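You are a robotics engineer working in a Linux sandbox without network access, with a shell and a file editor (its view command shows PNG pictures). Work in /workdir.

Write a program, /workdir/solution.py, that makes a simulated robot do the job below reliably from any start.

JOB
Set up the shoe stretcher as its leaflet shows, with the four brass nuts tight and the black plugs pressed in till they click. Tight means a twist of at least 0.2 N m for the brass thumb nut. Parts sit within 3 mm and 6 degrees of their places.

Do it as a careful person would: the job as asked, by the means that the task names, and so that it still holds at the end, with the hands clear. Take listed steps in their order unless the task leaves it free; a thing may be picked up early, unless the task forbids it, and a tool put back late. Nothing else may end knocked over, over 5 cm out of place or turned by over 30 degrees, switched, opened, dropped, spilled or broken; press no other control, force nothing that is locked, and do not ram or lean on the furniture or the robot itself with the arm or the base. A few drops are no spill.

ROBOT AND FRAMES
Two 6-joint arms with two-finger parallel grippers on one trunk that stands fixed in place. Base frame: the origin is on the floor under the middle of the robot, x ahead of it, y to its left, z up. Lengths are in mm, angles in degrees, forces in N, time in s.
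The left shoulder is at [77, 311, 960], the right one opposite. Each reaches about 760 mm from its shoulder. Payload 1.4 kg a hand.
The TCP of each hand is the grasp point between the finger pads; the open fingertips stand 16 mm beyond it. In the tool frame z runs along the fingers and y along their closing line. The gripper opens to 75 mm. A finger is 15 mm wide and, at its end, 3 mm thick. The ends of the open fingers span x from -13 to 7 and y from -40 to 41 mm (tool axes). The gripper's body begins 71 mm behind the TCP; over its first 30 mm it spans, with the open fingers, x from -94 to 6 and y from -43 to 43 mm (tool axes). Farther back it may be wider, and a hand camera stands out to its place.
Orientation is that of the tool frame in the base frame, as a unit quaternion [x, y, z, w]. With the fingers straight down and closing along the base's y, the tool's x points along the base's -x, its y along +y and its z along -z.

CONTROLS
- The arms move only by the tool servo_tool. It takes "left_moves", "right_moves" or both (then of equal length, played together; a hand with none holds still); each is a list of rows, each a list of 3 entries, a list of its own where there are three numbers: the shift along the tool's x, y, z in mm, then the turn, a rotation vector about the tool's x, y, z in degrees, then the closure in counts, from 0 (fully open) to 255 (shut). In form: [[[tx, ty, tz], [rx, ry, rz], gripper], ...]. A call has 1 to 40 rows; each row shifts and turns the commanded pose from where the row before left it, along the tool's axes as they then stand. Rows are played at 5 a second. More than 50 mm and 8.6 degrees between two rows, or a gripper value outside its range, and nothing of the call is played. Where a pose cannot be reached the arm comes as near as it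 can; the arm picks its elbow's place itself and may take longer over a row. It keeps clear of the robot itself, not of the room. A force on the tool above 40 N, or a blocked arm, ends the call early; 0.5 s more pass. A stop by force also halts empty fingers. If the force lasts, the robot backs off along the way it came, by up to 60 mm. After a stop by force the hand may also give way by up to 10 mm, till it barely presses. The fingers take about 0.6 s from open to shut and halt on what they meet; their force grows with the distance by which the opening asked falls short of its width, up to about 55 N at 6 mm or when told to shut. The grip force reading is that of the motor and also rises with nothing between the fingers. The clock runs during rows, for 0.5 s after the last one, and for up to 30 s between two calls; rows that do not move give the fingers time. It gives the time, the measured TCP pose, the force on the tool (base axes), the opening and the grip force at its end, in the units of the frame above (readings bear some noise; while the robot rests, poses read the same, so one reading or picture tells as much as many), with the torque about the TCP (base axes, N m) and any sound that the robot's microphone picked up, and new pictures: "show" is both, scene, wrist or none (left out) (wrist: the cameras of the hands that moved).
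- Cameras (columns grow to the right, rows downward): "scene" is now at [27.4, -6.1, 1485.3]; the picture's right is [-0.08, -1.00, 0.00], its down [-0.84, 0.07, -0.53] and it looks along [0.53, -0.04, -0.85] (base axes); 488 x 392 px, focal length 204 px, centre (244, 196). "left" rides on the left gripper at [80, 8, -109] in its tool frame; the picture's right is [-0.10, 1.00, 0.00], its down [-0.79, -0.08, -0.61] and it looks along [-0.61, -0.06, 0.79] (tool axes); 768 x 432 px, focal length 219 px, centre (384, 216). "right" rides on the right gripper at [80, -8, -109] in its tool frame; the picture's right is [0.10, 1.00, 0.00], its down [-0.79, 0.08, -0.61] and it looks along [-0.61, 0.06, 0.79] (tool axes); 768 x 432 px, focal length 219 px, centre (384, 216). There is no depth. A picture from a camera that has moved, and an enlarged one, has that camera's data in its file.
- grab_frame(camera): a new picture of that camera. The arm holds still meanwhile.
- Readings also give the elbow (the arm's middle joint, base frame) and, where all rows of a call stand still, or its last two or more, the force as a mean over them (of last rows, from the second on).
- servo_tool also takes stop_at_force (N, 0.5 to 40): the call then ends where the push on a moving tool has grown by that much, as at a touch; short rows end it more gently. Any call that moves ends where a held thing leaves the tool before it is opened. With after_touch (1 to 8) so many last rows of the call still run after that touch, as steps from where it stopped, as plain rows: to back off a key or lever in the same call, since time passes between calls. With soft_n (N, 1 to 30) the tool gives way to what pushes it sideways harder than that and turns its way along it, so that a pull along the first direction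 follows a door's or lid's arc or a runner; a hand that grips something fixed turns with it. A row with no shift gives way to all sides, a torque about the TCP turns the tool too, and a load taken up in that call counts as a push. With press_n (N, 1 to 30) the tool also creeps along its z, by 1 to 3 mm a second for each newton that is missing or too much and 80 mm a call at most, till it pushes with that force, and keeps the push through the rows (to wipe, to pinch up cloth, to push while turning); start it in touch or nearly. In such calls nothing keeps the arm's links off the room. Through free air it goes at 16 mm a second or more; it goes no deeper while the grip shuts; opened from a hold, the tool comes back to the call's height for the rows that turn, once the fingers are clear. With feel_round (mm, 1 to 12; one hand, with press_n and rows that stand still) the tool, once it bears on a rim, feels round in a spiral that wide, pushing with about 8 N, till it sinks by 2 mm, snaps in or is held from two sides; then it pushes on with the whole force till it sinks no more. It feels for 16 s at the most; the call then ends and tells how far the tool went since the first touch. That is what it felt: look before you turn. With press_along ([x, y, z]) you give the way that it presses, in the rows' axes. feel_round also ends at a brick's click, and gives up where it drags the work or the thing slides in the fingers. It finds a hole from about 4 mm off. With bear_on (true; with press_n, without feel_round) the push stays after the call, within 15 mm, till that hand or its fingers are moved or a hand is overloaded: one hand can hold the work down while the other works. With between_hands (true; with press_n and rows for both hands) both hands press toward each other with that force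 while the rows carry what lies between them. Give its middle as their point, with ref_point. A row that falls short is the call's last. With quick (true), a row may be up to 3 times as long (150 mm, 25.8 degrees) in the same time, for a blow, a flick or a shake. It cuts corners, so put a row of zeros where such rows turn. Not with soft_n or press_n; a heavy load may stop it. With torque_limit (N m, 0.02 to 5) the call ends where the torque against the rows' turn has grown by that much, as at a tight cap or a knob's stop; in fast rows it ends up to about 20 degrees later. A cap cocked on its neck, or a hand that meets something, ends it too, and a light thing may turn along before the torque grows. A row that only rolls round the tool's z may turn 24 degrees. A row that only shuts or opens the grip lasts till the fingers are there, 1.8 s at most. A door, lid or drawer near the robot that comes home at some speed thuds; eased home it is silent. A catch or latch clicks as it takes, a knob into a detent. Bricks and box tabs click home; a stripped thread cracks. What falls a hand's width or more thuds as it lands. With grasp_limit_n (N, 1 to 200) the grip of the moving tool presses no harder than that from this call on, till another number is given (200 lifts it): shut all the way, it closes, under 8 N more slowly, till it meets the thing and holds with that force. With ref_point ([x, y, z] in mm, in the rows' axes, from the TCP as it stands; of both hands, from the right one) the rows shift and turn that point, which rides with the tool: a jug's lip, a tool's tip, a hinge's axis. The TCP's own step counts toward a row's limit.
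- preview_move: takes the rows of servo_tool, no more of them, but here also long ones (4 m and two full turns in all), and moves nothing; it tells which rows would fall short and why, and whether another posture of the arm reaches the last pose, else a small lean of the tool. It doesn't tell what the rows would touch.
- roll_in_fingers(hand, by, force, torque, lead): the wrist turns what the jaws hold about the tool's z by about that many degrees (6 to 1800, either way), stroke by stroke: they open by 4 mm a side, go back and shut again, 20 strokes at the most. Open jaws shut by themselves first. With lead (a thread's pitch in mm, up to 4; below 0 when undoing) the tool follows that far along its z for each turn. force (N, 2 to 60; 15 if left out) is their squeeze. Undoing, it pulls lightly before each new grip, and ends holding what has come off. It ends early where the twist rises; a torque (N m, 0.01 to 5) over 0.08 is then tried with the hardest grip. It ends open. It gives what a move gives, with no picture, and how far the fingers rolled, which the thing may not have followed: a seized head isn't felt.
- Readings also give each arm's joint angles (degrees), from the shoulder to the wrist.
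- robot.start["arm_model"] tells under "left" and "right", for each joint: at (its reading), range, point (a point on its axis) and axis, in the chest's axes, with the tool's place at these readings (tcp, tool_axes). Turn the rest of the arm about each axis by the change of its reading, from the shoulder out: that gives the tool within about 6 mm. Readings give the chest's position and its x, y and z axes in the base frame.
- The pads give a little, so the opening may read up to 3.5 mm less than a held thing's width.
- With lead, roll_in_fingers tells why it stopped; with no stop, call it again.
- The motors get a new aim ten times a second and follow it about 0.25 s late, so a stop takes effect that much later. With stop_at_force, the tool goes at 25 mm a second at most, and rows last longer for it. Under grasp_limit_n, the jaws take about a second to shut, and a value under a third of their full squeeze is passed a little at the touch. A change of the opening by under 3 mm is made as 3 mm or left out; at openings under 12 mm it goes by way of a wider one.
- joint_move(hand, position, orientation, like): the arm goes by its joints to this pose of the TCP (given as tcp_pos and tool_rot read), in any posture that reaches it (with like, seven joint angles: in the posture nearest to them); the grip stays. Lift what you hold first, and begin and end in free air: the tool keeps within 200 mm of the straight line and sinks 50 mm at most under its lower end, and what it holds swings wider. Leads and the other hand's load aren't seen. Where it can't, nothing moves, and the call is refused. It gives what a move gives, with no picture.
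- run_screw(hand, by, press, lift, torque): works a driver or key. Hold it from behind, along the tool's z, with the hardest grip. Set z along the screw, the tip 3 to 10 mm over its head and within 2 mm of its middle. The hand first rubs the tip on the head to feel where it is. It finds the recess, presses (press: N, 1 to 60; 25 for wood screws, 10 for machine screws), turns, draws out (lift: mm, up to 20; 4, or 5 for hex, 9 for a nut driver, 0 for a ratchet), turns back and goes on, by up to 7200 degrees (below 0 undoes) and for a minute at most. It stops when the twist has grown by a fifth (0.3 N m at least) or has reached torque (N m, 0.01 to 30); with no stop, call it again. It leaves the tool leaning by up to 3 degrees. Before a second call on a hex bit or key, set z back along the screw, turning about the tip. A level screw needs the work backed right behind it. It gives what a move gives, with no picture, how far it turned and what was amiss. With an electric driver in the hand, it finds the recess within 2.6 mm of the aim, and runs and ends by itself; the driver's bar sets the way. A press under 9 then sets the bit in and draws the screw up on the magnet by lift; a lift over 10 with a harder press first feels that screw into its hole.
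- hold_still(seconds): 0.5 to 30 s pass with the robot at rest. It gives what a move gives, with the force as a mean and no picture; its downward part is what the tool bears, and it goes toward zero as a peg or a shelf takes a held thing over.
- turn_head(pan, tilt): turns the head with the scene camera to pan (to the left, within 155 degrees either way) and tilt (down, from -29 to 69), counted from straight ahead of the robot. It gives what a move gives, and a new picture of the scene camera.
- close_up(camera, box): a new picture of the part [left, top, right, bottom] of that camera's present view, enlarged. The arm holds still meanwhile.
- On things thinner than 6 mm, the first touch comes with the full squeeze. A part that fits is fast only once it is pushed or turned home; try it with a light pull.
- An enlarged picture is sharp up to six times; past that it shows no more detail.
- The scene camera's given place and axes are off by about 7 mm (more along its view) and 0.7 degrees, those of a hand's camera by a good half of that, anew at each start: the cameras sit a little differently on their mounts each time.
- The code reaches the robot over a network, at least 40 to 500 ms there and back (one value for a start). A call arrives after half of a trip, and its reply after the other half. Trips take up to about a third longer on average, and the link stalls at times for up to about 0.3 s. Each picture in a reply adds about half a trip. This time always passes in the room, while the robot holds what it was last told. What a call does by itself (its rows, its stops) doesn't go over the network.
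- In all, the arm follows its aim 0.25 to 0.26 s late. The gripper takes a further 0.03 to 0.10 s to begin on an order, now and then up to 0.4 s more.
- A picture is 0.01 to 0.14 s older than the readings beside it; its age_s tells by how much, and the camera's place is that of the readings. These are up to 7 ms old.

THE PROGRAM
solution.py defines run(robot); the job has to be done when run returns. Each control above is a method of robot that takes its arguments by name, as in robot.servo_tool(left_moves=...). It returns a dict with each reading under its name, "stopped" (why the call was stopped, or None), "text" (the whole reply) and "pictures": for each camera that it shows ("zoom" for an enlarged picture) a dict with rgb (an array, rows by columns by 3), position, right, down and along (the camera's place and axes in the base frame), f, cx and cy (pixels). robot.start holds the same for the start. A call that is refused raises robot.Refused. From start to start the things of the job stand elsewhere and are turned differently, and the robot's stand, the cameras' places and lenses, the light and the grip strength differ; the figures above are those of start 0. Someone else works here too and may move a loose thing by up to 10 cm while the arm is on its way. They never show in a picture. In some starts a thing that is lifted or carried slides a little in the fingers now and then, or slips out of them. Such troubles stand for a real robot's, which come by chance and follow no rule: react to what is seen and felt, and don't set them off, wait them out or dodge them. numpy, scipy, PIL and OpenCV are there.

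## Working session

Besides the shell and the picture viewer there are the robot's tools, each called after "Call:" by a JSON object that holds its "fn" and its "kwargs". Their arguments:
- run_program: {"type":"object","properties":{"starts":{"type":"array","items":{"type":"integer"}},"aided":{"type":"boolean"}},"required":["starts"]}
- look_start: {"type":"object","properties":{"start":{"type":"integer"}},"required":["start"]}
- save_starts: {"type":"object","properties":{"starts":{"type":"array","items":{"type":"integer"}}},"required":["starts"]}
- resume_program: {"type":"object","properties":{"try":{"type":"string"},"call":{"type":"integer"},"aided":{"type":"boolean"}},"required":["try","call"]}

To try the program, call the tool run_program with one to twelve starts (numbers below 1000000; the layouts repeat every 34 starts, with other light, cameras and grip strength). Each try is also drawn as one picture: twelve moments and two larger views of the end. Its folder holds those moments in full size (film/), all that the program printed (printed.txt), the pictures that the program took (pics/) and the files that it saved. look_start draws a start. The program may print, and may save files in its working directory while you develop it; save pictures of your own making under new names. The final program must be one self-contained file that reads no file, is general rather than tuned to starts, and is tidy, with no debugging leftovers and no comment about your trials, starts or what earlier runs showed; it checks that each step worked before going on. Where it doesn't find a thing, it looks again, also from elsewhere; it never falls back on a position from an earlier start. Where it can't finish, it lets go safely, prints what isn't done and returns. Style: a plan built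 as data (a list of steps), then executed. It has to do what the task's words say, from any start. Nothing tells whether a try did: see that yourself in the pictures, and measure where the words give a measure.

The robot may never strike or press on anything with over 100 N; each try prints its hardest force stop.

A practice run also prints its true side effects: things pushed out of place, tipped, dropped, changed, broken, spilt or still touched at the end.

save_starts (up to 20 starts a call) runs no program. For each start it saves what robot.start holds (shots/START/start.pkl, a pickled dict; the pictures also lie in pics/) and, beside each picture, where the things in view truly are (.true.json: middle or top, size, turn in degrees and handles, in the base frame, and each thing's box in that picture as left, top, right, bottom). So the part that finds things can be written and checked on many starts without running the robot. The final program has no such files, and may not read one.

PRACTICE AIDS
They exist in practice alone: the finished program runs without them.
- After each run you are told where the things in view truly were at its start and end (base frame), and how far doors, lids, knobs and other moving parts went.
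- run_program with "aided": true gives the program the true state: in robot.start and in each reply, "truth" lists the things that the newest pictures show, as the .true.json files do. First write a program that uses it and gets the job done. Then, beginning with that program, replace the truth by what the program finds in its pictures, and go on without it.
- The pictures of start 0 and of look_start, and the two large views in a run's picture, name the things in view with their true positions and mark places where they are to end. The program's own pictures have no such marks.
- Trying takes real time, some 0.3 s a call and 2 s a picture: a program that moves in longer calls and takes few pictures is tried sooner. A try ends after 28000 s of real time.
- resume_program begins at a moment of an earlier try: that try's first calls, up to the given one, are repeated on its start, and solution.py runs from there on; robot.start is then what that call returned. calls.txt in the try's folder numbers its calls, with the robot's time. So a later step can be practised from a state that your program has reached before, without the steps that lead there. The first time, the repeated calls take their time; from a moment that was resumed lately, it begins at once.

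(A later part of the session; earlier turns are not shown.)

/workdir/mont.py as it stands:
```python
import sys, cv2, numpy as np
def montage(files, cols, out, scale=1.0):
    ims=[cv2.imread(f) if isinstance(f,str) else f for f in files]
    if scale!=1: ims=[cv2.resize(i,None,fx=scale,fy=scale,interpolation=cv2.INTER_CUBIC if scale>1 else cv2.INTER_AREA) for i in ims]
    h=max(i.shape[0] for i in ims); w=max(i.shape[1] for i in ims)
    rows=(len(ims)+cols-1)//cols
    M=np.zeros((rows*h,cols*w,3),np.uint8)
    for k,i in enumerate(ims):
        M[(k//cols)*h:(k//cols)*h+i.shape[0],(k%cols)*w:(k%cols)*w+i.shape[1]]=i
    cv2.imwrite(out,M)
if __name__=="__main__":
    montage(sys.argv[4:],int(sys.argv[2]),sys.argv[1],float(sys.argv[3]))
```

Call:
{"fn": "run_program", "kwargs": {"starts": [0]}}

```text
start 0: the program crashed; ended at 43 s after 41 calls; force stops 0; side effects: none; picture: runs/004_start0/film.png
truly, at the start (base frame, mm): left outer toe half middle [616.0, 264.0, 753.0], turned -90.0 degrees; left inner toe half middle [627.0, 164.0, 753.0], turned -91.0 degrees; spreader wedge middle [702.0, 347.0, 753.0], turned 163.0 degrees; instep block middle [586.0, 365.0, 750.0], turned -16.0 degrees; heel riser middle [483.0, 220.0, 746.0], turned -94.0 degrees; heel block middle [347.0, 375.0, 757.0], turned 3.0 degrees; right outer toe half middle [690.0, -279.0, 753.0], turned -88.0 degrees; right inner toe half middle [621.0, -177.0, 753.0], turned -96.0 degrees; spreader wedge middle [481.0, -284.0, 753.0], turned 18.0 degrees; instep block middle [553.0, -285.0, 750.0], turned 8.0 degrees; heel riser middle [387.0, -185.0, 746.0], turned 106.0 degrees; heel block middle [401.0, -303.0, 757.0], turned -90.0 degrees; pressure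 plug middle [331.0, 269.0, 749.0], turned 94.0 degrees; pressure plug middle [514.0, 396.0, 749.0], turned 61.0 degrees; brass thumb nut middle [460.0, 119.0, 747.0], turned 109.0 degrees; brass thumb nut middle [342.0, 6.0, 747.0], turned 72.0 degrees
truly, at the end (base frame, mm): left outer toe half middle [616.0, 264.0, 753.0], turned -90.0 degrees; left inner toe half middle [627.0, 164.0, 753.0], turned -91.0 degrees; spreader wedge middle [702.0, 347.0, 753.0], turned 163.0 degrees; instep block middle [586.0, 365.0, 750.0], turned -16.0 degrees; heel riser middle [483.0, 220.0, 746.0], turned -94.0 degrees; heel block middle [347.0, 375.0, 757.0], turned 3.0 degrees; right outer toe half middle [690.0, -279.0, 753.0], turned -88.0 degrees; right inner toe half middle [621.0, -177.0, 753.0], turned -96.0 degrees; spreader wedge middle [481.0, -284.0, 753.0], turned 18.0 degrees; instep block middle [553.0, -285.0, 750.0], turned 8.0 degrees; heel riser middle [387.0, -185.0, 746.0], turned 106.0 degrees; heel block middle [401.0, -303.0, 757.0], turned -90.0 degrees; pressure plug middle [331.0, 269.0, 749.0], turned 94.0 degrees; pressure plug middle [514.0, 396.0, 749.0], turned 61.0 degrees; brass thumb nut middle [460.0, 119.0, 747.0], turned 109.0 degrees; brass thumb nut middle [342.0, 6.0, 747.0], turned 72.0 degrees
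-5] t 33.8 p [ 304.3 -125.8  983.2] rot [0.92 0.23 0.57] F [-3.1, -1.5, -3.5] J [30.8, 13.9, 0.0, 88.2, 77.5, 89.1, 30.2] None
[-40, 0, 0] t 34.8 p [ 347.4 -124.8  989. ] rot [ 1.72 -1.6  -0.11] F [-5.5, -2.5, -3.7] J [27.5, 21.0, 0.0, 77.4, 79.4, 89.2, 27.6] None
[-40, 0, 0] t 35.9 p [ 388.9 -122.4  989.4] rot [ 1.83 -1.95  0.11] F [-6.0, -2.7, -4.0] J [25.2, 30.4, 0.0, 63.5, 83.5, 89.3, 25.1] None
[0, 40, 0] t 36.9 p [386.8 -87.  989.7] rot [ 1.95 -1.6   2.18] F [-5.3, -1.8, -3.4] J [29.7, 35.2, 0.0, 55.8, 86.6, 89.1, 27.7] None
[0, 40, 0] t 37.9 p [386.  -85.9 989.9] rot [ 1.95 -1.6   1.49] F [-4.2, -2.7, -3.1] J [29.9, 35.2, 0.0, 55.8, 86.7, 89.1, 28.4] None
[0, 0, 40] t 38.9 p [378.6 -90.6 950.7] rot [0.23 1.26 1.26] F [2.9, 2.3, 1.5] J [29.8, 35.1, 0.0, 65.5, 80.4, 89.2, 28.5] None
[0, 0, -40] t 40.0 p [391.  -84.1 985.7] rot [ 2.41 -2.52  1.38] F [-3.6, -1.3, -1.5] J [29.8, 35.2, 0.0, 56.7, 84.7, 89.2, 28.4] None
hold t 42.8 p [385.3 -87.4 986.8] rot [ 1.6  -1.15  1.37] F [-4.7, -2.4, -2.4] J [29.7, 35.2, 0.0, 56.6, 86.4, 89.2, 28.4] None
clock: 42.8
left_tcp_pos: [258.4, 463.8, 984.2]
left_tool_rot: [-0.008, 1.0, 0.006, -0.01]
left_force: [0.0, 0.0, -0.1]
left_mean force: [0.17, -0.08, -0.05]
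left_ft_torque: [0.04, 0.01, -0.01]
left_finger_gap: 75.1
left_finger_force: 0.0
left_joint angles: [-33.5, 5.0, 0.0, 98.6, 76.9, 91.1, -32.6]
left_elbow: [96.2, 323.9, 1223.0]
right_tcp_pos: [385.3, -87.4, 986.8]
right_tool_rot: [-0.012, 1.0, 0.014, 0.01]
right_force: [-4.7, -2.4, -2.4]
right_mean force: [-4.39, -2.47, -2.65]
right_ft_torque: [0.06, -0.07, 0.09]
right_finger_gap: 75.1
right_finger_force: 0.1
right_joint angles: [29.7, 35.2, 0.0, 56.6, 86.4, 89.2, 28.4]
right_elbow: [210.2, -215.0, 1175.9]
chest position: [0.0, 0.1, 960.0]
chest axes: [[1.0, 0.0, 0.0], [0.0, 1.0, 0.0], [0.0, 0.0, 1.0]]
head pan, tilt: [-4.7, 57.7]
Traceback (most recent call last):
  File "solution.py", line 20, in run
    r=robot.joint_move(hand="right",position=[480,0,900],orientation=[0,1,0,0]); show("jm",r); print(r["text"])
Refused: it found no way there; nothing moved
```

```bash
cd /workdir; cat runs/004_start0/printed.txt | cut -c1-400; ls runs/004_start0/pics
```

```text
start t 0.0 p [ 306.7 -127.1  988.6] rot [ 1.15 -0.11  0.92] F [-0.4, 0.4, 1.1] J [30.4, 14.0, 0.0, 86.9, 78.5, 89.1, 29.6] None
zero t 0.9 p [ 306.7 -127.   988.6] rot [ 1.15 -0.11  0.92] F [-0.5, -0.5, 0.0] J [30.4, 14.0, 0.0, 86.9, 78.5, 89.1, 29.6] None
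zero t 1.9 p [ 306.7 -127.   988.6] rot [ 1.15 -0.11  0.92] F [0.0, -0.1, -0.4] J [30.4, 14.0, 0.0, 86.9, 78.5, 89.1, 29.6] None
zero t 2.9 p [ 306.7 -127.   988.6] rot [ 1.15 -0.11  0.92] F [-0.2, -0.4, 0.5] J [30.4, 14.0, 0.0, 86.9, 78.5, 89.1, 29.6] None
clock: 2.9
left_tcp_pos: [258.6, 463.8, 984.3]
left_tool_rot: [-0.008, 1.0, 0.006, -0.01]
left_force: [0.1, -0.2, -0.5]
left_mean force: [-0.06, 0.15, 0.23]
left_ft_torque: [0.01, 0.01, -0.03]
left_finger_gap: 75.1
left_finger_force: 0.1
left_joint angles: [-33.5, 5.0, 0.0, 98.6, 76.9, 91.1, -32.6]
left_elbow: [96.2, 323.9, 1223.0]
right_tcp_pos: [306.7, -127.0, 988.6]
right_tool_rot: [-0.008, 1.0, 0.01, 0.001]
right_force: [-0.2, -0.4, 0.5]
right_mean force: [0.21, 0.07, 0.01]
right_ft_torque: [0.02, -0.05, -0.01]
right_finger_gap: 75.1
right_finger_force: 0.1
right_joint angles: [30.4, 14.0, 0.0, 86.9, 78.5, 89.1, 29.6]
right_elbow: [131.9, -258.1, 1215.9]
right joints allow a turn about the tool's z of: [90.0, -150.0]
chest position: [0.0, 0.1, 960.0]
chest axes: [[1.0, 0.0, 0.0], [0.0, 1.0, 0.0], [0.0, 0.0, 1.0]]
head pan, tilt: [-4.7, 57.7]
dict_keys(['stopped', 'text', 'clock', 'left_tcp_pos', 'left_tool_rot', 'left_force', 'left_mean force', 'left_ft_torque', 'left_finger_gap', 'left_finger_force', 'left_joint angles', 'left_elbow', 'right_tcp_pos', 'right_tool_rot', 'right_force', 'right_mean force', 'right_ft_torque', 'right_finger_gap', 'right_finger_force', 'right_joint angles', 'right_elbow', "right joints allow a turn about t
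[1, 0, 0] t 3.9 p [ 306.4 -126.7  988.6] rot [ 1.15 -0.23  0.92] F [0.9, 0.9, 0.4] J [30.5, 14.0, 0.0, 86.9, 78.5, 89.1, 29.6] None
[1, 0, 0] t 4.9 p [ 306.3 -126.6  988.6] rot [ 1.15 -0.23  1.03] F [3.4, 0.3, 1.8] J [30.5, 14.0, 0.0, 86.9, 78.4, 89.1, 29.6] None
[1, 0, 0] t 6.1 p [ 306.3 -126.7  988.6] rot [ 1.15 -0.23  1.03] F [1.9, 1.9, 2.3] J [30.5, 13.9, 0.0, 86.9, 78.4, 89.1, 29.6] None
[2, 0, 0] t 7.2 p [ 305.2 -126.8  987.9] rot [1.03 0.   1.03] F [4.0, 2.2, 1.6] J [30.6, 13.9, 0.0, 87.1, 78.4, 89.1, 29.6] None
[5, 0, 0] t 8.2 p [ 300.7 -128.1  984.2] rot [0.46 0.92 1.03] F [6.8, 2.3, 1.9] J [30.8, 13.8, 0.0, 88.3, 78.4, 89.1, 29.7] None
[-1, 0, 0] t 9.2 p [ 300.6 -128.   984.6] rot [0.57 0.8  1.03] F [5.9, 2.2, 1.7] J [30.8, 13.7, 0.0, 88.3, 78.4, 89.1, 29.7] None
[-1, 0, 0] t 10.2 p [ 300.5 -128.1  984.6] rot [0.57 0.8  1.03] F [5.0, 1.7, 2.0] J [30.8, 13.7, 0.0, 88.3, 78.4, 89.1, 29.7] None
[-1, 0, 0] t 11.3 p [ 300.5 -128.1  984.5] rot [0.46 0.8  1.03] F [2.8, 0.8, 1.0] J [30.8, 13.7, 0.0, 88.3, 78.4, 89.1, 29.7] None
[-2, 0, 0] t 12.3 p [ 300.6 -128.3  984.5] rot [0.46 0.8  1.03] F [1.7, 0.4, -0.2] J [30.8, 13.7, 0.0, 88.3, 78.5, 89.1, 29.7] None
[-5, 0, 0] t 13.3 p [ 301.3 -129.3  984.6] rot [0.46 0.8  0.92] F [-3.7, -2.1, -2.7] J [30.6, 13.8, 0.0, 88.3, 78.5, 89.1, 29.7] None
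[0, 1, 0] t 14.3 p [ 302.6 -128.3  985.9] rot [0.69 0.46 1.03] F [-3.9, -2.0, -2.8] J [30.6, 13.8, 0.0, 87.9, 78.5, 89.1, 29.7] None
[0, 1, 0] t 15.3 p [ 303.1 -127.5  986.7] rot [0.8  0.46 1.03] F [-3.9, -2.6, -1.8] J [30.7, 13.8, 0.0, 87.7, 78.5, 89.1, 29.7] None
[0, 1, 0] t 16.4 p [ 303.5 -126.5  987.5] rot [0.92 0.23 1.15] F [-2.8, -2.5, -2.9] J [30.8, 13.8, 0.0, 87.4, 78.5, 89.1, 29.7] None
[0, 2, 0] t 17.3 p [ 304.4 -125.8  988.6] rot [1.03 0.   1.15] F [-3.8, -3.4, -3.0] J [30.8, 13.8, 0.0, 87.1, 78.5, 89.1, 29.7] None
[0, 5, 0] t 18.4 p [ 303.9 -121.4  989.8] rot [ 1.15 -0.23  1.26] F [-4.6, -4.8, -2.3] J [31.5, 13.9, 0.0, 86.7, 78.5, 89.1, 30.3] None
[0, -1, 0] t 19.4 p [ 304.  -121.4  989.8] rot [ 1.15 -0.23  1.15] F [-4.3, -2.8, -3.3] J [31.5, 14.0, 0.0, 86.6, 78.5, 89.1, 30.4] None
[0, -1, 0] t 20.4 p [ 304.2 -121.5  989.8] rot [ 1.15 -0.34  1.15] F [-2.9, -3.2, -2.1] J [31.5, 14.0, 0.0, 86.6, 78.5, 89.1, 30.4] None
[0, -1, 0] t 21.4 p [ 304.3 -121.6  989.9] rot [ 1.26 -0.34  1.15] F [-3.5, -2.4, -2.0] J [31.4, 14.0, 0.0, 86.6, 78.5, 89.1, 30.4] None
[0, -2, 0] t 22.4 p [ 304.9 -122.4  989.7] rot [ 1.26 -0.34  0.92] F [-3.4, -1.2, -1.7] J [31.3, 14.0, 0.0, 86.6, 78.5, 89.1, 30.3] None
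[0, -5, 0] t 23.4 p [ 305.9 -123.6  989.8] rot [ 1.26 -0.46  0.69] F [-1.5, 0.9, 0.1] J [31.0, 13.9, 0.0, 86.6, 78.5, 89.1, 30.3] None
[0, 0, 1] t 24.4 p [ 306.1 -123.8  989.7] rot [ 1.26 -0.34  0.69] F [-0.6, 1.6, 2.1] J [30.9, 13.9, 0.0, 86.6, 78.4, 89.1, 30.3] None
[0, 0, 1] t 25.4 p [ 306.2 -123.9  989.7] rot [ 1.26 -0.34  0.69] F [-0.2, 1.0, 1.8] J [30.9, 13.9, 0.0, 86.6, 78.4, 89.1, 30.3] None
[0, 0, 1] t 26.5 p [ 306.2 -123.9  989.6] rot [ 1.26 -0.34  0.69] F [1.0, 2.2, 2.1] J [30.9, 13.9, 0.0, 86.7, 78.4, 89.1, 30.3] None
[0, 0, 2] t 27.6 p [ 304.6 -124.6  988. ] rot [ 1.03 -0.11  0.57] F [3.2, 1.7, 1.8] J [30.9, 13.9, 0.0, 87.1, 78.4, 89.1, 30.3] None
[0, 0, 5] t 28.6 p [ 303.6 -125.4  982.9] rot [0.92 0.23 0.57] F [2.7, 2.5, 2.6] J [30.9, 13.9, 0.0, 88.4, 77.4, 89.1, 30.3] None
[0, 0, -1] t 29.6 p [ 304.5 -125.2  982.5] rot [1.03 0.   0.57] F [1.5, 2.0, 2.2] J [30.9, 13.9, 0.0, 88.4, 77.2, 89.1, 30.3] None
[0, 0, -1] t 30.6 p [ 304.5 -125.2  982.5] rot [1.03 0.   0.57] F [1.0, 0.6, 1.5] J [30.9, 13.9, 0.0, 88.4, 77.3, 89.1, 30.3] None
[0, 0, -1] t 31.7 p [ 304.5 -125.3  982.5] rot [1.03 0.11 0.57] F [-0.5, 1.1, 0.0] J [30.9, 13.9, 0.0, 88.4, 77.3, 89.1, 30.3] None
[0, 0, -2] t 32.8 p [ 304.4 -125.5  982.6] rot [1.03 0.11 0.57] F [-0.1, 0.8, -0.4] J [30.8, 13.9, 0.0, 88.4, 77.3, 89.1, 30.2] None
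[0, 0, -5] t 33.8 p [ 304.3 -125.8  983.2] rot [0.92 0.23 0.57] F [-3.1, -1.5, -3.5] J [30.8, 13.9, 0.0, 88.2, 77.5, 89.1, 30.2] None
[-40, 0, 0] t 34.8 p [ 347.4 -124.8  989. ] rot [ 1.72 -1.6  -0.11] F [-5.5, -2.5, -3.7] J [27.5, 21.0, 0.0, 77.4, 79.4, 89.2, 27.6] None
[-40, 0, 0] t 35.9 p [ 388.9 -122.4  989.4] rot [ 1.83 -1.95  0.11] F [-6.0, -2.7, -4.0] J [25.2, 30.4, 0.0, 63.5, 83.5, 89.3, 25.1] None
[0, 40, 0] t 36.9 p [386.8 -87.  989.7] rot [ 1.95 -1.6   2.18] F [-5.3, -1.8, -3.4] J [29.7, 35.2, 0.0, 55.8, 86.6, 89.1, 27.7] None
[0, 40, 0] t 37.9 p [386.  -85.9 989.9] rot [ 1.95 -1.6   1.49] F [-4.2, -2.7, -3.1] J [29.9, 35.2, 0.0, 55.8, 86.7, 89.1, 28.4] None
[0, 0, 40] t 38.9 p [378.6 -90.6 950.7] rot [0.23 1.26 1.26] F [2.9, 2.3, 1.5] J [29.8, 35.1, 0.0, 65.5, 80.4, 89.2, 28.5] None
[0, 0, -40] t 40.0 p [391.  -84.1 985.7] rot [ 2.41 -2.52  1.38] F [-3.6, -1.3, -1.5] J [29.8, 35.2, 0.0, 56.7, 84.7, 89.2, 28.4] None
hold t 42.8 p [385.3 -87.4 986.8] rot [ 1.6  -1.15  1.37] F [-4.7, -2.4, -2.4] J [29.7, 35.2, 0.0, 56.6, 86.4, 89.2, 28.4] None
clock: 42.8
left_tcp_pos: [258.4, 463.8, 984.2]
left_tool_rot: [-0.008, 1.0, 0.006, -0.01]
left_force: [0.0, 0.0, -0.1]
left_mean force: [0.17, -0.08, -0.05]
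left_ft_torque: [0.04, 0.01, -0.01]
left_finger_gap: 75.1
left_finger_force: 0.0
left_joint angles: [-33.5, 5.0, 0.0, 98.6, 76.9, 91.1, -32.6]
left_elbow: [96.2, 323.9, 1223.0]
right_tcp_pos: [385.3, -87.4, 986.8]
right_tool_rot: [-0.012, 1.0, 0.014, 0.01]
right_force: [-4.7, -2.4, -2.4]
right_mean force: [-4.39, -2.47, -2.65]
right_ft_torque: [0.06, -0.07, 0.09]
right_finger_gap: 75.1
right_finger_force: 0.1
right_joint angles: [29.7, 35.2, 0.0, 56.6, 86.4, 89.2, 28.4]
right_elbow: [210.2, -215.0, 1175.9]
chest position: [0.0, 0.1, 960.0]
chest axes: [[1.0, 0.0, 0.0], [0.0, 1.0, 0.0], [0.0, 0.0, 1.0]]
head pan, tilt: [-4.7, 57.7]
Traceback (most recent call last):
  File "solution.py", line 20, in run
    r=robot.joint_move(hand="right",position=[480,0,900],orientation=[0,1,0,0]); show("jm",r); print(r["text"])
Refused: it found no way there; nothing moved
000_left.json
000_left.png
000_right.json
000_right.png
000_scene.json
000_scene.png
```

```bash
cd /workdir; mkdir -p dev; cat > dev/kin.py <<'EOF'
import numpy as np
from scipy.spatial.transform import Rotation as Rot
SIDE={"right":1,"left":-1}
LO=np.array([-148,-88,2,-88,2,-118.]); HI=np.array([173,118,175,88,178,118.])
def rx(a):
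    c,s=np.cos(np.radians(a)),np.sin(np.radians(a)); return np.array([[1,0,0],[0,c,-s],[0,s,c]])
def ry(a):
    c,s=np.cos(np.radians(a)),np.sin(np.radians(a)); return np.array([[c,0,s],[0,1,0],[-s,0,c]])
def rz(a):
    c,s=np.cos(np.radians(a)),np.sin(np.radians(a)); return np.array([[c,-s,0],[s,c,0],[0,0,1]])
def T(R=np.eye(3),p=(0,0,0)):
    M=np.eye(4); M[:3,:3]=R; M[:3,3]=p; return M
def inv(M): return T(M[:3,:3].T,-M[:3,:3].T@M[:3,3])
G=dict(r0=20.,l1=264.,l2=245.,o2=60.,l3=74.,tx=44.,ty=0.,tz=166.4,z0=960.)
def frames(h,q,G=G):
    s=SIDE[h]; F=[]
    M=T(rz(s*q[0]),(60,-300*s,G["z0"])); F.append(M)
    M=M@T(ry(q[1]),(G["r0"],0,0)); F.append(M)
    M=M@T(ry(q[2]),(0,0,G["l1"])); F.append(M)
    M=M@T(ry(q[3]),(-G["o2"],0,G["l2"])); F.append(M)
    M=M@T(rx(s*(q[4]-90)),(0,0,G["l3"])); F.append(M)
    M=M@T(rz(s*q[5])); F.append(M)
    F.append(M@T(p=(G["tx"],G["ty"],G["tz"])))
    return F
def fk(h,q,G=G): return frames(h,q,G)[-1]
def ik(h,M):
    s=SIDE[h]; R=M[:3,:3]
    w=M[:3,3]-R@[G["tx"],G["ty"],G["tz"]]-[60,-300*s,G["z0"]]
    az=np.degrees(np.arctan2(w[1],w[0])); L=rz(-az)@R; z=L[:,2]
    b=-np.degrees(np.arcsin(np.clip(z[1],-1,1))); phi=np.degrees(np.arctan2(z[0],z[2]))%360
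    u=np.hypot(w[0],w[1])-G["r0"]-G["l3"]*np.sin(np.radians(phi)); v=w[2]-G["l3"]*np.cos(np.radians(phi))
    l2=np.hypot(G["l2"],G["o2"]); c=(u*u+v*v-G["l1"]**2-l2**2)/(2*G["l1"]*l2)
    if abs(c)>1: return None
    e=np.arccos(c)
    q2=np.degrees(np.arctan2(u,v)-np.arctan2(l2*np.sin(e),G["l1"]+l2*np.cos(e)))
    q3=np.degrees(e+np.arctan2(G["o2"],G["l2"]))
    K=(ry(phi)@rx(b)).T@L
    return np.array([s*az,q2,q3,phi-q2-q3,90+s*b,s*np.degrees(np.arctan2(K[1,0],K[0,0]))])
def ok(q,m=3): return q is not None and (q>LO+m).all() and (q<HI-m).all()
def tool(yaw,tilt): return rz(yaw)@ry(180-tilt)
def meas(r,h): return T(Rot.from_quat(r[h+"_tool_rot"]).as_matrix(),r[h+"_tcp_pos"])
def joints(r,h): return np.delete(np.array(r[h+"_joint angles"],float),2)
def diff(A,B):
    return np.r_[A[:3,3]-B[:3,3],Rot.from_matrix(A[:3,:3]@B[:3,:3].T).as_rotvec(degrees=True)]
EOF
cat > /tmp/t.py <<'EOF'
import sys; sys.path.insert(0,"/workdir/dev")
from kin import *
import pickle
np.set_printoptions(precision=2,suppress=True,linewidth=200)
E=[]
for s in range(20):
    d=pickle.load(open(f"/workdir/shots/{s}/start.pkl","rb"))
    for h in SIDE:
        am=d["arm_model"][h]; q=np.delete(am["at"],2)
        M=T(np.array(am["tool_axes"]).T,am["tcp"]); M[2,3]+=960
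        E.append((inv(fk(h,q))@M)[:3,3])
        if s<3: print(h,diff(fk(h,q),M),ik(h,M)-q, d["chest position"],d["chest axes"][0], d["pictures"][h]["f"],d["pictures"]["scene"]["f"], (inv(meas(d,h))@np.r_[d["pictures"][h]["position"],1]))
print(np.mean(E,0),np.std(E,0))
print([ (round(pickle.load(open(f"/workdir/shots/{s}/start.pkl","rb"))["pictures"]["left"]["f"]),round(pickle.load(open(f"/workdir/shots/{s}/start.pkl","rb"))["pictures"]["scene"]["f"])) for s in range(20)])
for p in ([420,-90,780],[530,-90,780],[590,-90,780],[640,-70,795],[700,-300,750],[250,-300,750],[330,0,750]):
    print(p)
    for tilt in (-45,-30,-15,0,10,20,30,45,60):
        print("%4d"%tilt,"".join("#" if ok(ik("right",T(tool(y,tilt),p))) and ik("right",T(tool(y,tilt),p))[2]>30 else "." for y in range(-180,180,5)))
EOF
python3 /tmp/t.py
```

```text
right [-0.04  0.   -0.11 -0.   -0.    0.01] [-0.01  0.01 -0.04  0.03 -0.    0.  ] [0.0, 0.1, 960.0] [1.0, 0.0004, 0.0] 218.9 203.8 [  79.92   -6.92 -110.03    1.  ]
left [ 0.03  0.02 -0.15 -0.    0.   -0.  ] [ 0.   -0.01 -0.02  0.03  0.    0.  ] [0.0, 0.1, 960.0] [1.0, 0.0004, 0.0] 218.9 203.8 [  78.9     6.87 -109.73    1.  ]
right [-0.07  0.05 -0.06  0.01  0.   -0.01] [ 0.    0.02 -0.03  0.01  0.   -0.01] [0.0, 0.2, 960.0] [1.0, 0.0004, 0.0] 218.9 219.4 [  79.98   -7.06 -109.95    1.  ]
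left [ 0.02  0.02 -0.07  0.    0.   -0.01] [ 0.   -0.   -0.01  0.02 -0.    0.01] [0.0, 0.2, 960.0] [1.0, 0.0004, 0.0] 218.9 219.4 [  79.09    6.94 -109.55    1.  ]
right [-0.03 -0.04 -0.14  0.    0.   -0.  ] [ 0.01  0.01 -0.04  0.03  0.01  0.  ] [0.2, 0.1, 959.9] [1.0, 0.0004, 0.0] 218.9 199.1 [  79.53   -7.68 -110.09    1.  ]
left [ 0.02  0.04 -0.08 -0.    0.    0.  ] [ 0.01 -0.   -0.01  0.01  0.    0.01] [0.2, 0.1, 959.9] [1.0, 0.0004, 0.0] 218.9 199.1 [  81.06    6.59 -109.73    1.  ]
[ 0.   0.  -0.1] [0.03 0.03 0.03]
[(219, 204), (219, 219), (219, 199), (219, 195), (219, 226), (219, 182), (219, 189), (219, 227), (219, 230), (219, 213), (219, 207), (219, 229), (219, 183), (219, 192), (219, 220), (219, 247), (219, 240), (219, 241), (219, 209), (219, 246)]
[420, -90, 780]
 -45 .................###########.............................###########....
 -30 .................##############.......................##############....
 -15 ..................##################################################....
   0 ..................#################################################.....
  10 ...................###############################################......
  20 ....................#############################################.......
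  30 .....................###########################################........
  45 .......................#######################################..........
  60 .........................###################################............
[530, -90, 780]
 -45 ................######.......................................#####......
 -30 ................#######.....................................######......
 -15 .................#######...................................#######......
   0 .................#########..............................#########.......
  10 ..................###############################################.......
  20 ....................##########################################..........
  30 ......................######################################............
  45 ........................###################################.............
  60 .........................#################################..............
[590, -90, 780]
 -45 ................###............................................##.......
 -30 ................###............................................##.......
 -15 ................#...............................................#.......
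   0 ........................................................................
  10 ........................................................................
  20 ........................................................................
  30 .............................#######################....................
  45 ...........................############################.................
  60 ..........................#############################.................
[640, -70, 795]
 -45 ........................................................................
 -30 ........................................................................
 -15 ........................................................................
   0 ........................................................................
  10 ........................................................................
  20 ........................................................................
  30 ........................................................................
  45 ................................##################......................
  60 .............................########################...................
[700, -300, 750]
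 -45 ........................................................................
 -30 ........................................................................
 -15 ........................................................................
   0 ........................................................................
  10 ........................................................................
  20 ........................................................................
  30 ........................................................................
  45 .............................###############............................
  60 ..........................#####################.........................
[250, -300, 750]
 -45 ........#########################################################.......
 -30 .........#######################################################........
 -15 .........#######################################################........
   0 ...........###################################################..........
  10 .............###############################################............
  20 ...............###########################################..............
  30 .................###############.........###############................
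  45 ....................########.................########...................
  60 ........................####.................####.......................
[330, 0, 750]
 -45 ....................############............................############
 -30 ....................################....................################
 -15 .....................##################################################.
   0 ......................################################################..
  10 .......................##############################################...
  20 ........................############################################....
  30 .........................##########################################.....
  45 ...........................######################################.......
  60 .............................##################################.........
```

```bash
cd /workdir; cat > dev/probe.py <<'EOF'
import numpy as np, pickle, os, time
from kin import *
np.set_printoptions(precision=2,suppress=True,linewidth=200)
class P:
    def __init__(s,robot,cmd=None,grip=None):
        s.robot=robot; s.r=robot.start; s.log=[]; s.n=0
        s.cmd=cmd or {h:meas(s.r,h) for h in SIDE}; s.grip=grip or {h:0 for h in SIDE}
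        s.rec("start",{},s.r)
    def rec(s,name,kw,r):
        e={k:v for k,v in r.items() if k not in("pictures",)}
        e["pics"]={k:{a:b for a,b in v.items() if a!="rgb"} for k,v in r.get("pictures",{}).items()}
        e["call"]=name; e["kw"]=kw; e["cmd"]={h:m.copy() for h,m in s.cmd.items()}; e["n"]=s.n
        s.log.append(e); s.n+=1
    def call(s,name,**kw):
        r=getattr(s.robot,name)(**kw)
        if "clock" in r and "left_tcp_pos" in r: s.r=r
        s.rec(name,kw,r); return r
    def rows(s,h,poses):
        out=[]; C=s.cmd[h]
        for M in poses:
            D=inv(C)@M; out.append([D[:3,3].tolist(),Rot.from_matrix(D[:3,:3]).as_rotvec(degrees=True).tolist(),s.grip[h]]); C=M
        s.cmd[h]=C
        return out
    def path(s,h,M,joint=True,step=35,ang=7):
        C=s.cmd[h]; d=diff(M,C)
        n=int(max(1,np.ceil(max(np.linalg.norm(d[:3])/step,np.linalg.norm(d[3:])/ang))))
        if joint:
            a,b=ik(h,C),ik(h,M); assert ok(b,0),(b,M)
            while True:
                ps=[fk(h,a+(b-a)*k/n) for k in range(1,n+1)]
                ds=[diff(y,x) for x,y in zip([C]+ps,ps)]
                if max(max(np.linalg.norm(x[:3])/step,np.linalg.norm(x[3:])/ang) for x in ds)<1.05: return ps
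                n+=1
        return [T(Rot.from_rotvec(d[3:]*k/n,degrees=True).as_matrix()@C[:3,:3],C[:3,3]+d[:3]*k/n) for k in range(1,n+1)]
    def go(s,h,M,joint=True,step=35,ang=7,rest=2,**kw):
        ps=s.path(h,M,joint,step,ang)+[M]*rest
        for i in range(0,len(ps),40):
            r=s.call("servo_tool",**{h+"_moves":s.rows(h,ps[i:i+40])},**kw)
            if r["stopped"]: print("STOP",r["stopped"]); break
        return r
    def show(s,tag,h):
        r=s.r; q=ik(h,meas(r,h)); qc=ik(h,s.cmd[h])
        print(s.n-1,tag,"t",r["clock"],"p",r[h+"_tcp_pos"],"err",diff(meas(r,h),s.cmd[h]),"dq",None if q is None or qc is None else q-qc,"F",r[h+"_force"],"gap",r[h+"_finger_gap"],r["stopped"] or "")
    def save(s): pickle.dump(s.log,open("log.pkl","wb"))
EOF
cat > solution.py <<'EOF'
import sys; sys.path.insert(0,"/workdir/dev")
from probe import *
def run(robot):
    p=P(robot); print(os.getcwd(), os.listdir("."))
    try:
        h="right"
        for pos,yaw,tilt in (([380,-120,930],0,0),([440,-40,900],0,10),([450,-90,880],40,0),([480,-30,870],70,0),([520,-120,880],100,0),([480,-160,880],-40,5),([500,-170,900],-80,-10),([560,-60,930],10,35),([640,-60,990],0,55)):
            M=T(tool(yaw,tilt),pos)
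            if not ok(ik(h,M),1): print("no",pos,yaw,tilt,ik(h,M)); continue
            p.go(h,M,show="both"); p.show("go",h)
            p.call("close_up",camera=h,box=[192,40,576,256])
        for b in ([256,0,512,144],[256,100,512,244]): p.call("close_up",camera=h,box=b)
        print(p.r["text"])
    finally: p.save()
EOF
```

```text
(no output)
```

Call:
{"fn": "run_program", "kwargs": {"starts": [0]}}

```text
start 0: the program ran to its end; ended at 31 s after 18 calls; force stops 0; side effects: none; picture: runs/005_start0/film.png
truly, at the start (base frame, mm): left outer toe half middle [616.0, 264.0, 753.0], turned -90.0 degrees; left inner toe half middle [627.0, 164.0, 753.0], turned -91.0 degrees; spreader wedge middle [702.0, 347.0, 753.0], turned 163.0 degrees; instep block middle [586.0, 365.0, 750.0], turned -16.0 degrees; heel riser middle [483.0, 220.0, 746.0], turned -94.0 degrees; heel block middle [347.0, 375.0, 757.0], turned 3.0 degrees; right outer toe half middle [690.0, -279.0, 753.0], turned -88.0 degrees; right inner toe half middle [621.0, -177.0, 753.0], turned -96.0 degrees; spreader wedge middle [481.0, -284.0, 753.0], turned 18.0 degrees; instep block middle [553.0, -285.0, 750.0], turned 8.0 degrees; heel riser middle [387.0, -185.0, 746.0], turned 106.0 degrees; heel block middle [401.0, -303.0, 757.0], turned -90.0 degrees; pressure plug middle [331.0, 269.0, 749.0], turned 94.0 degrees; pressure plug middle [514.0, 396.0, 749.0], turned 61.0 degrees; brass thumb nut middle [460.0, 119.0, 747.0], turned 109.0 degrees; brass thumb nut middle [342.0, 6.0, 747.0], turned 72.0 degrees
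truly, at the end (base frame, mm): left outer toe half middle [616.0, 264.0, 753.0], turned -90.0 degrees; left inner toe half middle [627.0, 164.0, 753.0], turned -91.0 degrees; spreader wedge middle [702.0, 347.0, 753.0], turned 163.0 degrees; instep block middle [586.0, 365.0, 750.0], turned -16.0 degrees; heel riser middle [483.0, 220.0, 746.0], turned -94.0 degrees; heel block middle [347.0, 375.0, 757.0], turned 3.0 degrees; right outer toe half middle [690.0, -279.0, 753.0], turned -88.0 degrees; right inner toe half middle [621.0, -177.0, 753.0], turned -96.0 degrees; spreader wedge middle [481.0, -284.0, 753.0], turned 18.0 degrees; instep block middle [553.0, -285.0, 750.0], turned 8.0 degrees; heel riser middle [387.0, -185.0, 746.0], turned 106.0 degrees; heel block middle [401.0, -303.0, 757.0], turned -90.0 degrees; pressure plug middle [331.0, 269.0, 749.0], turned 94.0 degrees; pressure plug middle [514.0, 396.0, 749.0], turned 61.0 degrees; brass thumb nut middle [460.0, 119.0, 747.0], turned 109.0 degrees; brass thumb nut middle [342.0, 6.0, 747.0], turned 72.0 degrees
/workdir/runs/005_start0 ['.link', 'solution.py', 'printed.txt', 'pics']
1 go t 1.7 p [370.0, -118.2, 932.0] err [-10.     1.8    2.     0.     1.38  -0.34] dq [ 0.58 -0.77  0.97  1.02 -0.63  0.91] F [-5.1, -2.3, -1.8] gap 75.1 
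3 go t 4.3 p [433.9, -41.5, 906.7] err [-6.1  -1.5   6.7   0.51  1.05  0.73] dq [-0.09 -1.01  0.29  1.26 -1.11 -0.68] F [-5.5, -3.4, -0.3] gap 75.1 
5 go t 7.5 p [450.8, -88.9, 886.3] err [ 0.8   1.1   6.3  -0.32 -1.46 -0.48] dq [ 0.37 -1.19  0.62 -0.53  1.01  0.84] F [-9.5, -5.4, -2.0] gap 75.1 
no [480, -30, 870] 70 0 None
7 go t 11.3 p [522.5, -117.7, 889.7] err [ 2.5   2.3   9.7  -0.24 -1.89 -0.34] dq [ 0.45 -1.07 -0.02 -0.48  1.07  0.78] F [0.7, 1.3, 1.2] gap 75.1 
9 go t 17.5 p [474.4, -156.1, 868.3] err [ -5.6    3.9  -11.7    0.12   2.53   1.25] dq [ 0.42  2.16 -0.85  1.04 -0.82 -0.81] F [8.8, 2.9, 0.4] gap 75.1 
11 go t 21.0 p [495.9, -171.4, 881.7] err [ -4.1   -1.4  -18.3   -1.17   1.53   1.14] dq [ 0.24  1.62  1.13 -0.93  0.98 -0.9 ] F [-0.8, 1.6, -3.4] gap 75.1 
13 go t 26.0 p [551.4, -63.8, 905.9] err [ -8.6   -3.8  -24.1   -0.64   4.08  -0.33] dq [-0.33  1.97  0.54  1.52 -1.11  0.7 ] F [-0.7, -0.4, -2.9] gap 75.1 
15 go t 28.8 p [632.5, -62.5, 994.9] err [-7.5  -2.5   4.9  -0.23  1.    1.43] dq [-0.2  -1.97  1.79  0.85 -1.43 -0.88] F [-8.9, -5.3, -2.5] gap 75.1 
clock: 28.8
left_tcp_pos: [258.4, 463.8, 984.2]
left_tool_rot: [-0.008, 1.0, 0.006, -0.01]
left_force: [0.9, -0.1, 0.0]
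left_mean force: [0.28, -0.18, -0.01]
left_ft_torque: [0.02, 0.02, 0.02]
left_finger_gap: 75.1
left_finger_force: 0.0
left_joint angles: [-33.5, 5.0, 0.0, 98.6, 76.9, 91.1, -32.6]
left_elbow: [96.2, 323.9, 1223.0]
right_tcp_pos: [632.5, -62.5, 994.9]
right_tool_rot: [-0.012, 0.891, 0.004, 0.454]
right_force: [-8.9, -5.3, -2.5]
right_mean force: [-9.34, -5.06, -2.04]
right_ft_torque: [-0.05, 0.12, 0.1]
right_finger_gap: 75.1
right_finger_force: 0.1
right_joint angles: [26.9, 46.8, 0.0, 49.2, 32.9, 110.6, 15.5]
right_elbow: [248.9, -204.0, 1140.9]
right joints allow a turn about the tool's z of: [100.0, -130.0]
chest position: [0.0, 0.1, 960.0]
chest axes: [[1.0, 0.0, 0.0], [0.0, 1.0, 0.0], [0.0, 0.0, 1.0]]
head pan, tilt: [-4.7, 57.7]
```

```bash
cd /workdir; ls runs/005_start0 runs/005_start0/pics
```

```text
runs/005_start0:
calls.txt
film
film.png
log.pkl
pics
printed.txt
solution.py

runs/005_start0/pics:
000_left.json
000_left.png
000_right.json
000_right.png
000_scene.json
000_scene.png
001_right.json
001_right.png
001_scene.json
001_scene.png
002_zoom.json
002_zoom.png
003_right.json
003_right.png
003_scene.json
003_scene.png
004_zoom.json
004_zoom.png
005_right.json
005_right.png
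005_scene.json
005_scene.png
006_zoom.json
006_zoom.png
007_right.json
007_right.png
007_scene.json
007_scene.png
008_zoom.json
008_zoom.png
009_right.json
009_right.png
009_scene.json
009_scene.png
010_zoom.json
010_zoom.png
011_right.json
011_right.png
011_scene.json
011_scene.png
012_zoom.json
012_zoom.png
013_right.json
013_right.png
013_scene.json
013_scene.png
014_zoom.json
014_zoom.png
015_right.json
015_right.png
015_scene.json
015_scene.png
016_zoom.json
016_zoom.png
017_zoom.json
017_zoom.png
018_zoom.json
018_zoom.png
```

```bash
cd /workdir; python3 mont.py v/a.png 2 1.0 runs/005_start0/pics/0{02,04,06,08,10,12,14,16}_zoom.png
```

```text
(no output)
```

View /workdir/v/a.png

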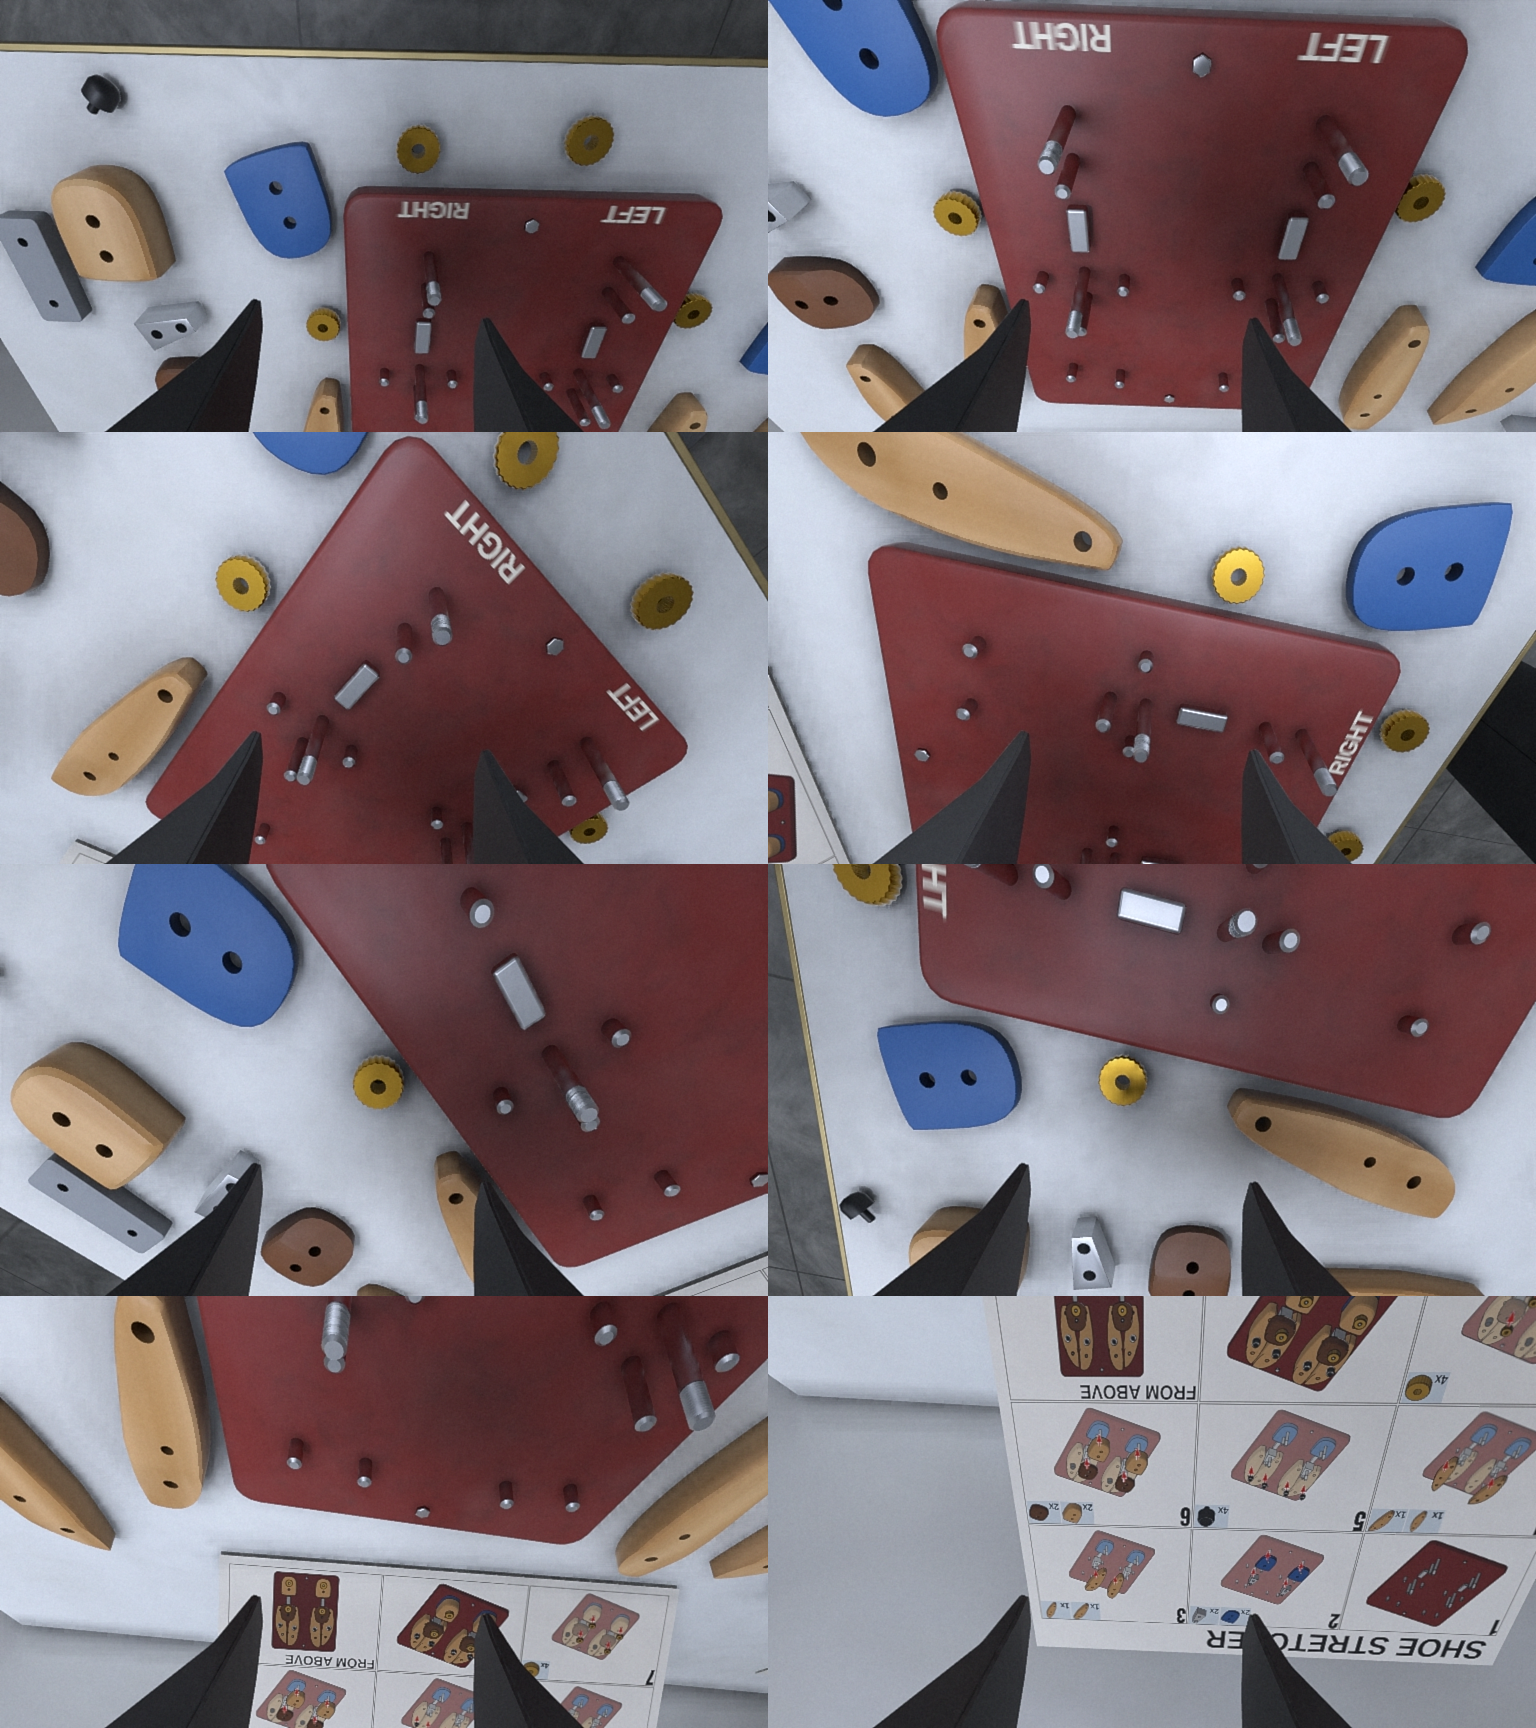

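```bash
cd /workdir; cat > solution.py <<'EOF'
import sys; sys.path.insert(0,"/workdir/dev")
from probe import *
def run(robot):
    for cx,cy in ((365,35),(460,40),(560,45),(365,125),(445,125),(540,130),(365,180),(435,180),(520,185)):
        robot.close_up(camera="right",box=[cx-80,max(0,cy-45),cx+80,max(0,cy-45)+90])
EOF
```

```text
(no output)
```

Call:
{"fn": "resume_program", "kwargs": {"try": "005_start0", "call": 15}}

```text
start 0: the program ran to its end; ended at 33 s after 9 calls; force stops 0; side effects: none; picture: runs/006_start0/film.png
truly, at the start (base frame, mm): left outer toe half middle [616.0, 264.0, 753.0], turned -90.0 degrees; left inner toe half middle [627.0, 164.0, 753.0], turned -91.0 degrees; spreader wedge middle [702.0, 347.0, 753.0], turned 163.0 degrees; instep block middle [586.0, 365.0, 750.0], turned -16.0 degrees; heel riser middle [483.0, 220.0, 746.0], turned -94.0 degrees; heel block middle [347.0, 375.0, 757.0], turned 3.0 degrees; right outer toe half middle [690.0, -279.0, 753.0], turned -88.0 degrees; right inner toe half middle [621.0, -177.0, 753.0], turned -96.0 degrees; spreader wedge middle [481.0, -284.0, 753.0], turned 18.0 degrees; instep block middle [553.0, -285.0, 750.0], turned 8.0 degrees; heel riser middle [387.0, -185.0, 746.0], turned 106.0 degrees; heel block middle [401.0, -303.0, 757.0], turned -90.0 degrees; pressure plug middle [331.0, 269.0, 749.0], turned 94.0 degrees; pressure plug middle [514.0, 396.0, 749.0], turned 61.0 degrees; brass thumb nut middle [460.0, 119.0, 747.0], turned 109.0 degrees; brass thumb nut middle [342.0, 6.0, 747.0], turned 72.0 degrees
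truly, at the end (base frame, mm): left outer toe half middle [616.0, 264.0, 753.0], turned -90.0 degrees; left inner toe half middle [627.0, 164.0, 753.0], turned -91.0 degrees; spreader wedge middle [702.0, 347.0, 753.0], turned 163.0 degrees; instep block middle [586.0, 365.0, 750.0], turned -16.0 degrees; heel riser middle [483.0, 220.0, 746.0], turned -94.0 degrees; heel block middle [347.0, 375.0, 757.0], turned 3.0 degrees; right outer toe half middle [690.0, -279.0, 753.0], turned -88.0 degrees; right inner toe half middle [621.0, -177.0, 753.0], turned -96.0 degrees; spreader wedge middle [481.0, -284.0, 753.0], turned 18.0 degrees; instep block middle [553.0, -285.0, 750.0], turned 8.0 degrees; heel riser middle [387.0, -185.0, 746.0], turned 106.0 degrees; heel block middle [401.0, -303.0, 757.0], turned -90.0 degrees; pressure plug middle [331.0, 269.0, 749.0], turned 94.0 degrees; pressure plug middle [514.0, 396.0, 749.0], turned 61.0 degrees; brass thumb nut middle [460.0, 119.0, 747.0], turned 109.0 degrees; brass thumb nut middle [342.0, 6.0, 747.0], turned 72.0 degrees
```

```bash
cd /workdir; ls runs/006*/pics; python3 - <<'EOF'
import cv2,glob
from mont import montage
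fs=sorted(glob.glob("runs/006*/pics/*zoom.png"))[-9:]
ims=[cv2.rotate(cv2.imread(f),cv2.ROTATE_180)[:,100:700] for f in fs][::-1]
montage(ims,3,"v/a.png",1.1)
EOF
```

```text
019_right.json
019_right.png
019_scene.json
019_scene.png
020_zoom.json
020_zoom.png
021_zoom.json
021_zoom.png
022_zoom.json
022_zoom.png
023_zoom.json
023_zoom.png
024_zoom.json
024_zoom.png
025_zoom.json
025_zoom.png
026_zoom.json
026_zoom.png
027_zoom.json
027_zoom.png
028_zoom.json
028_zoom.png
```

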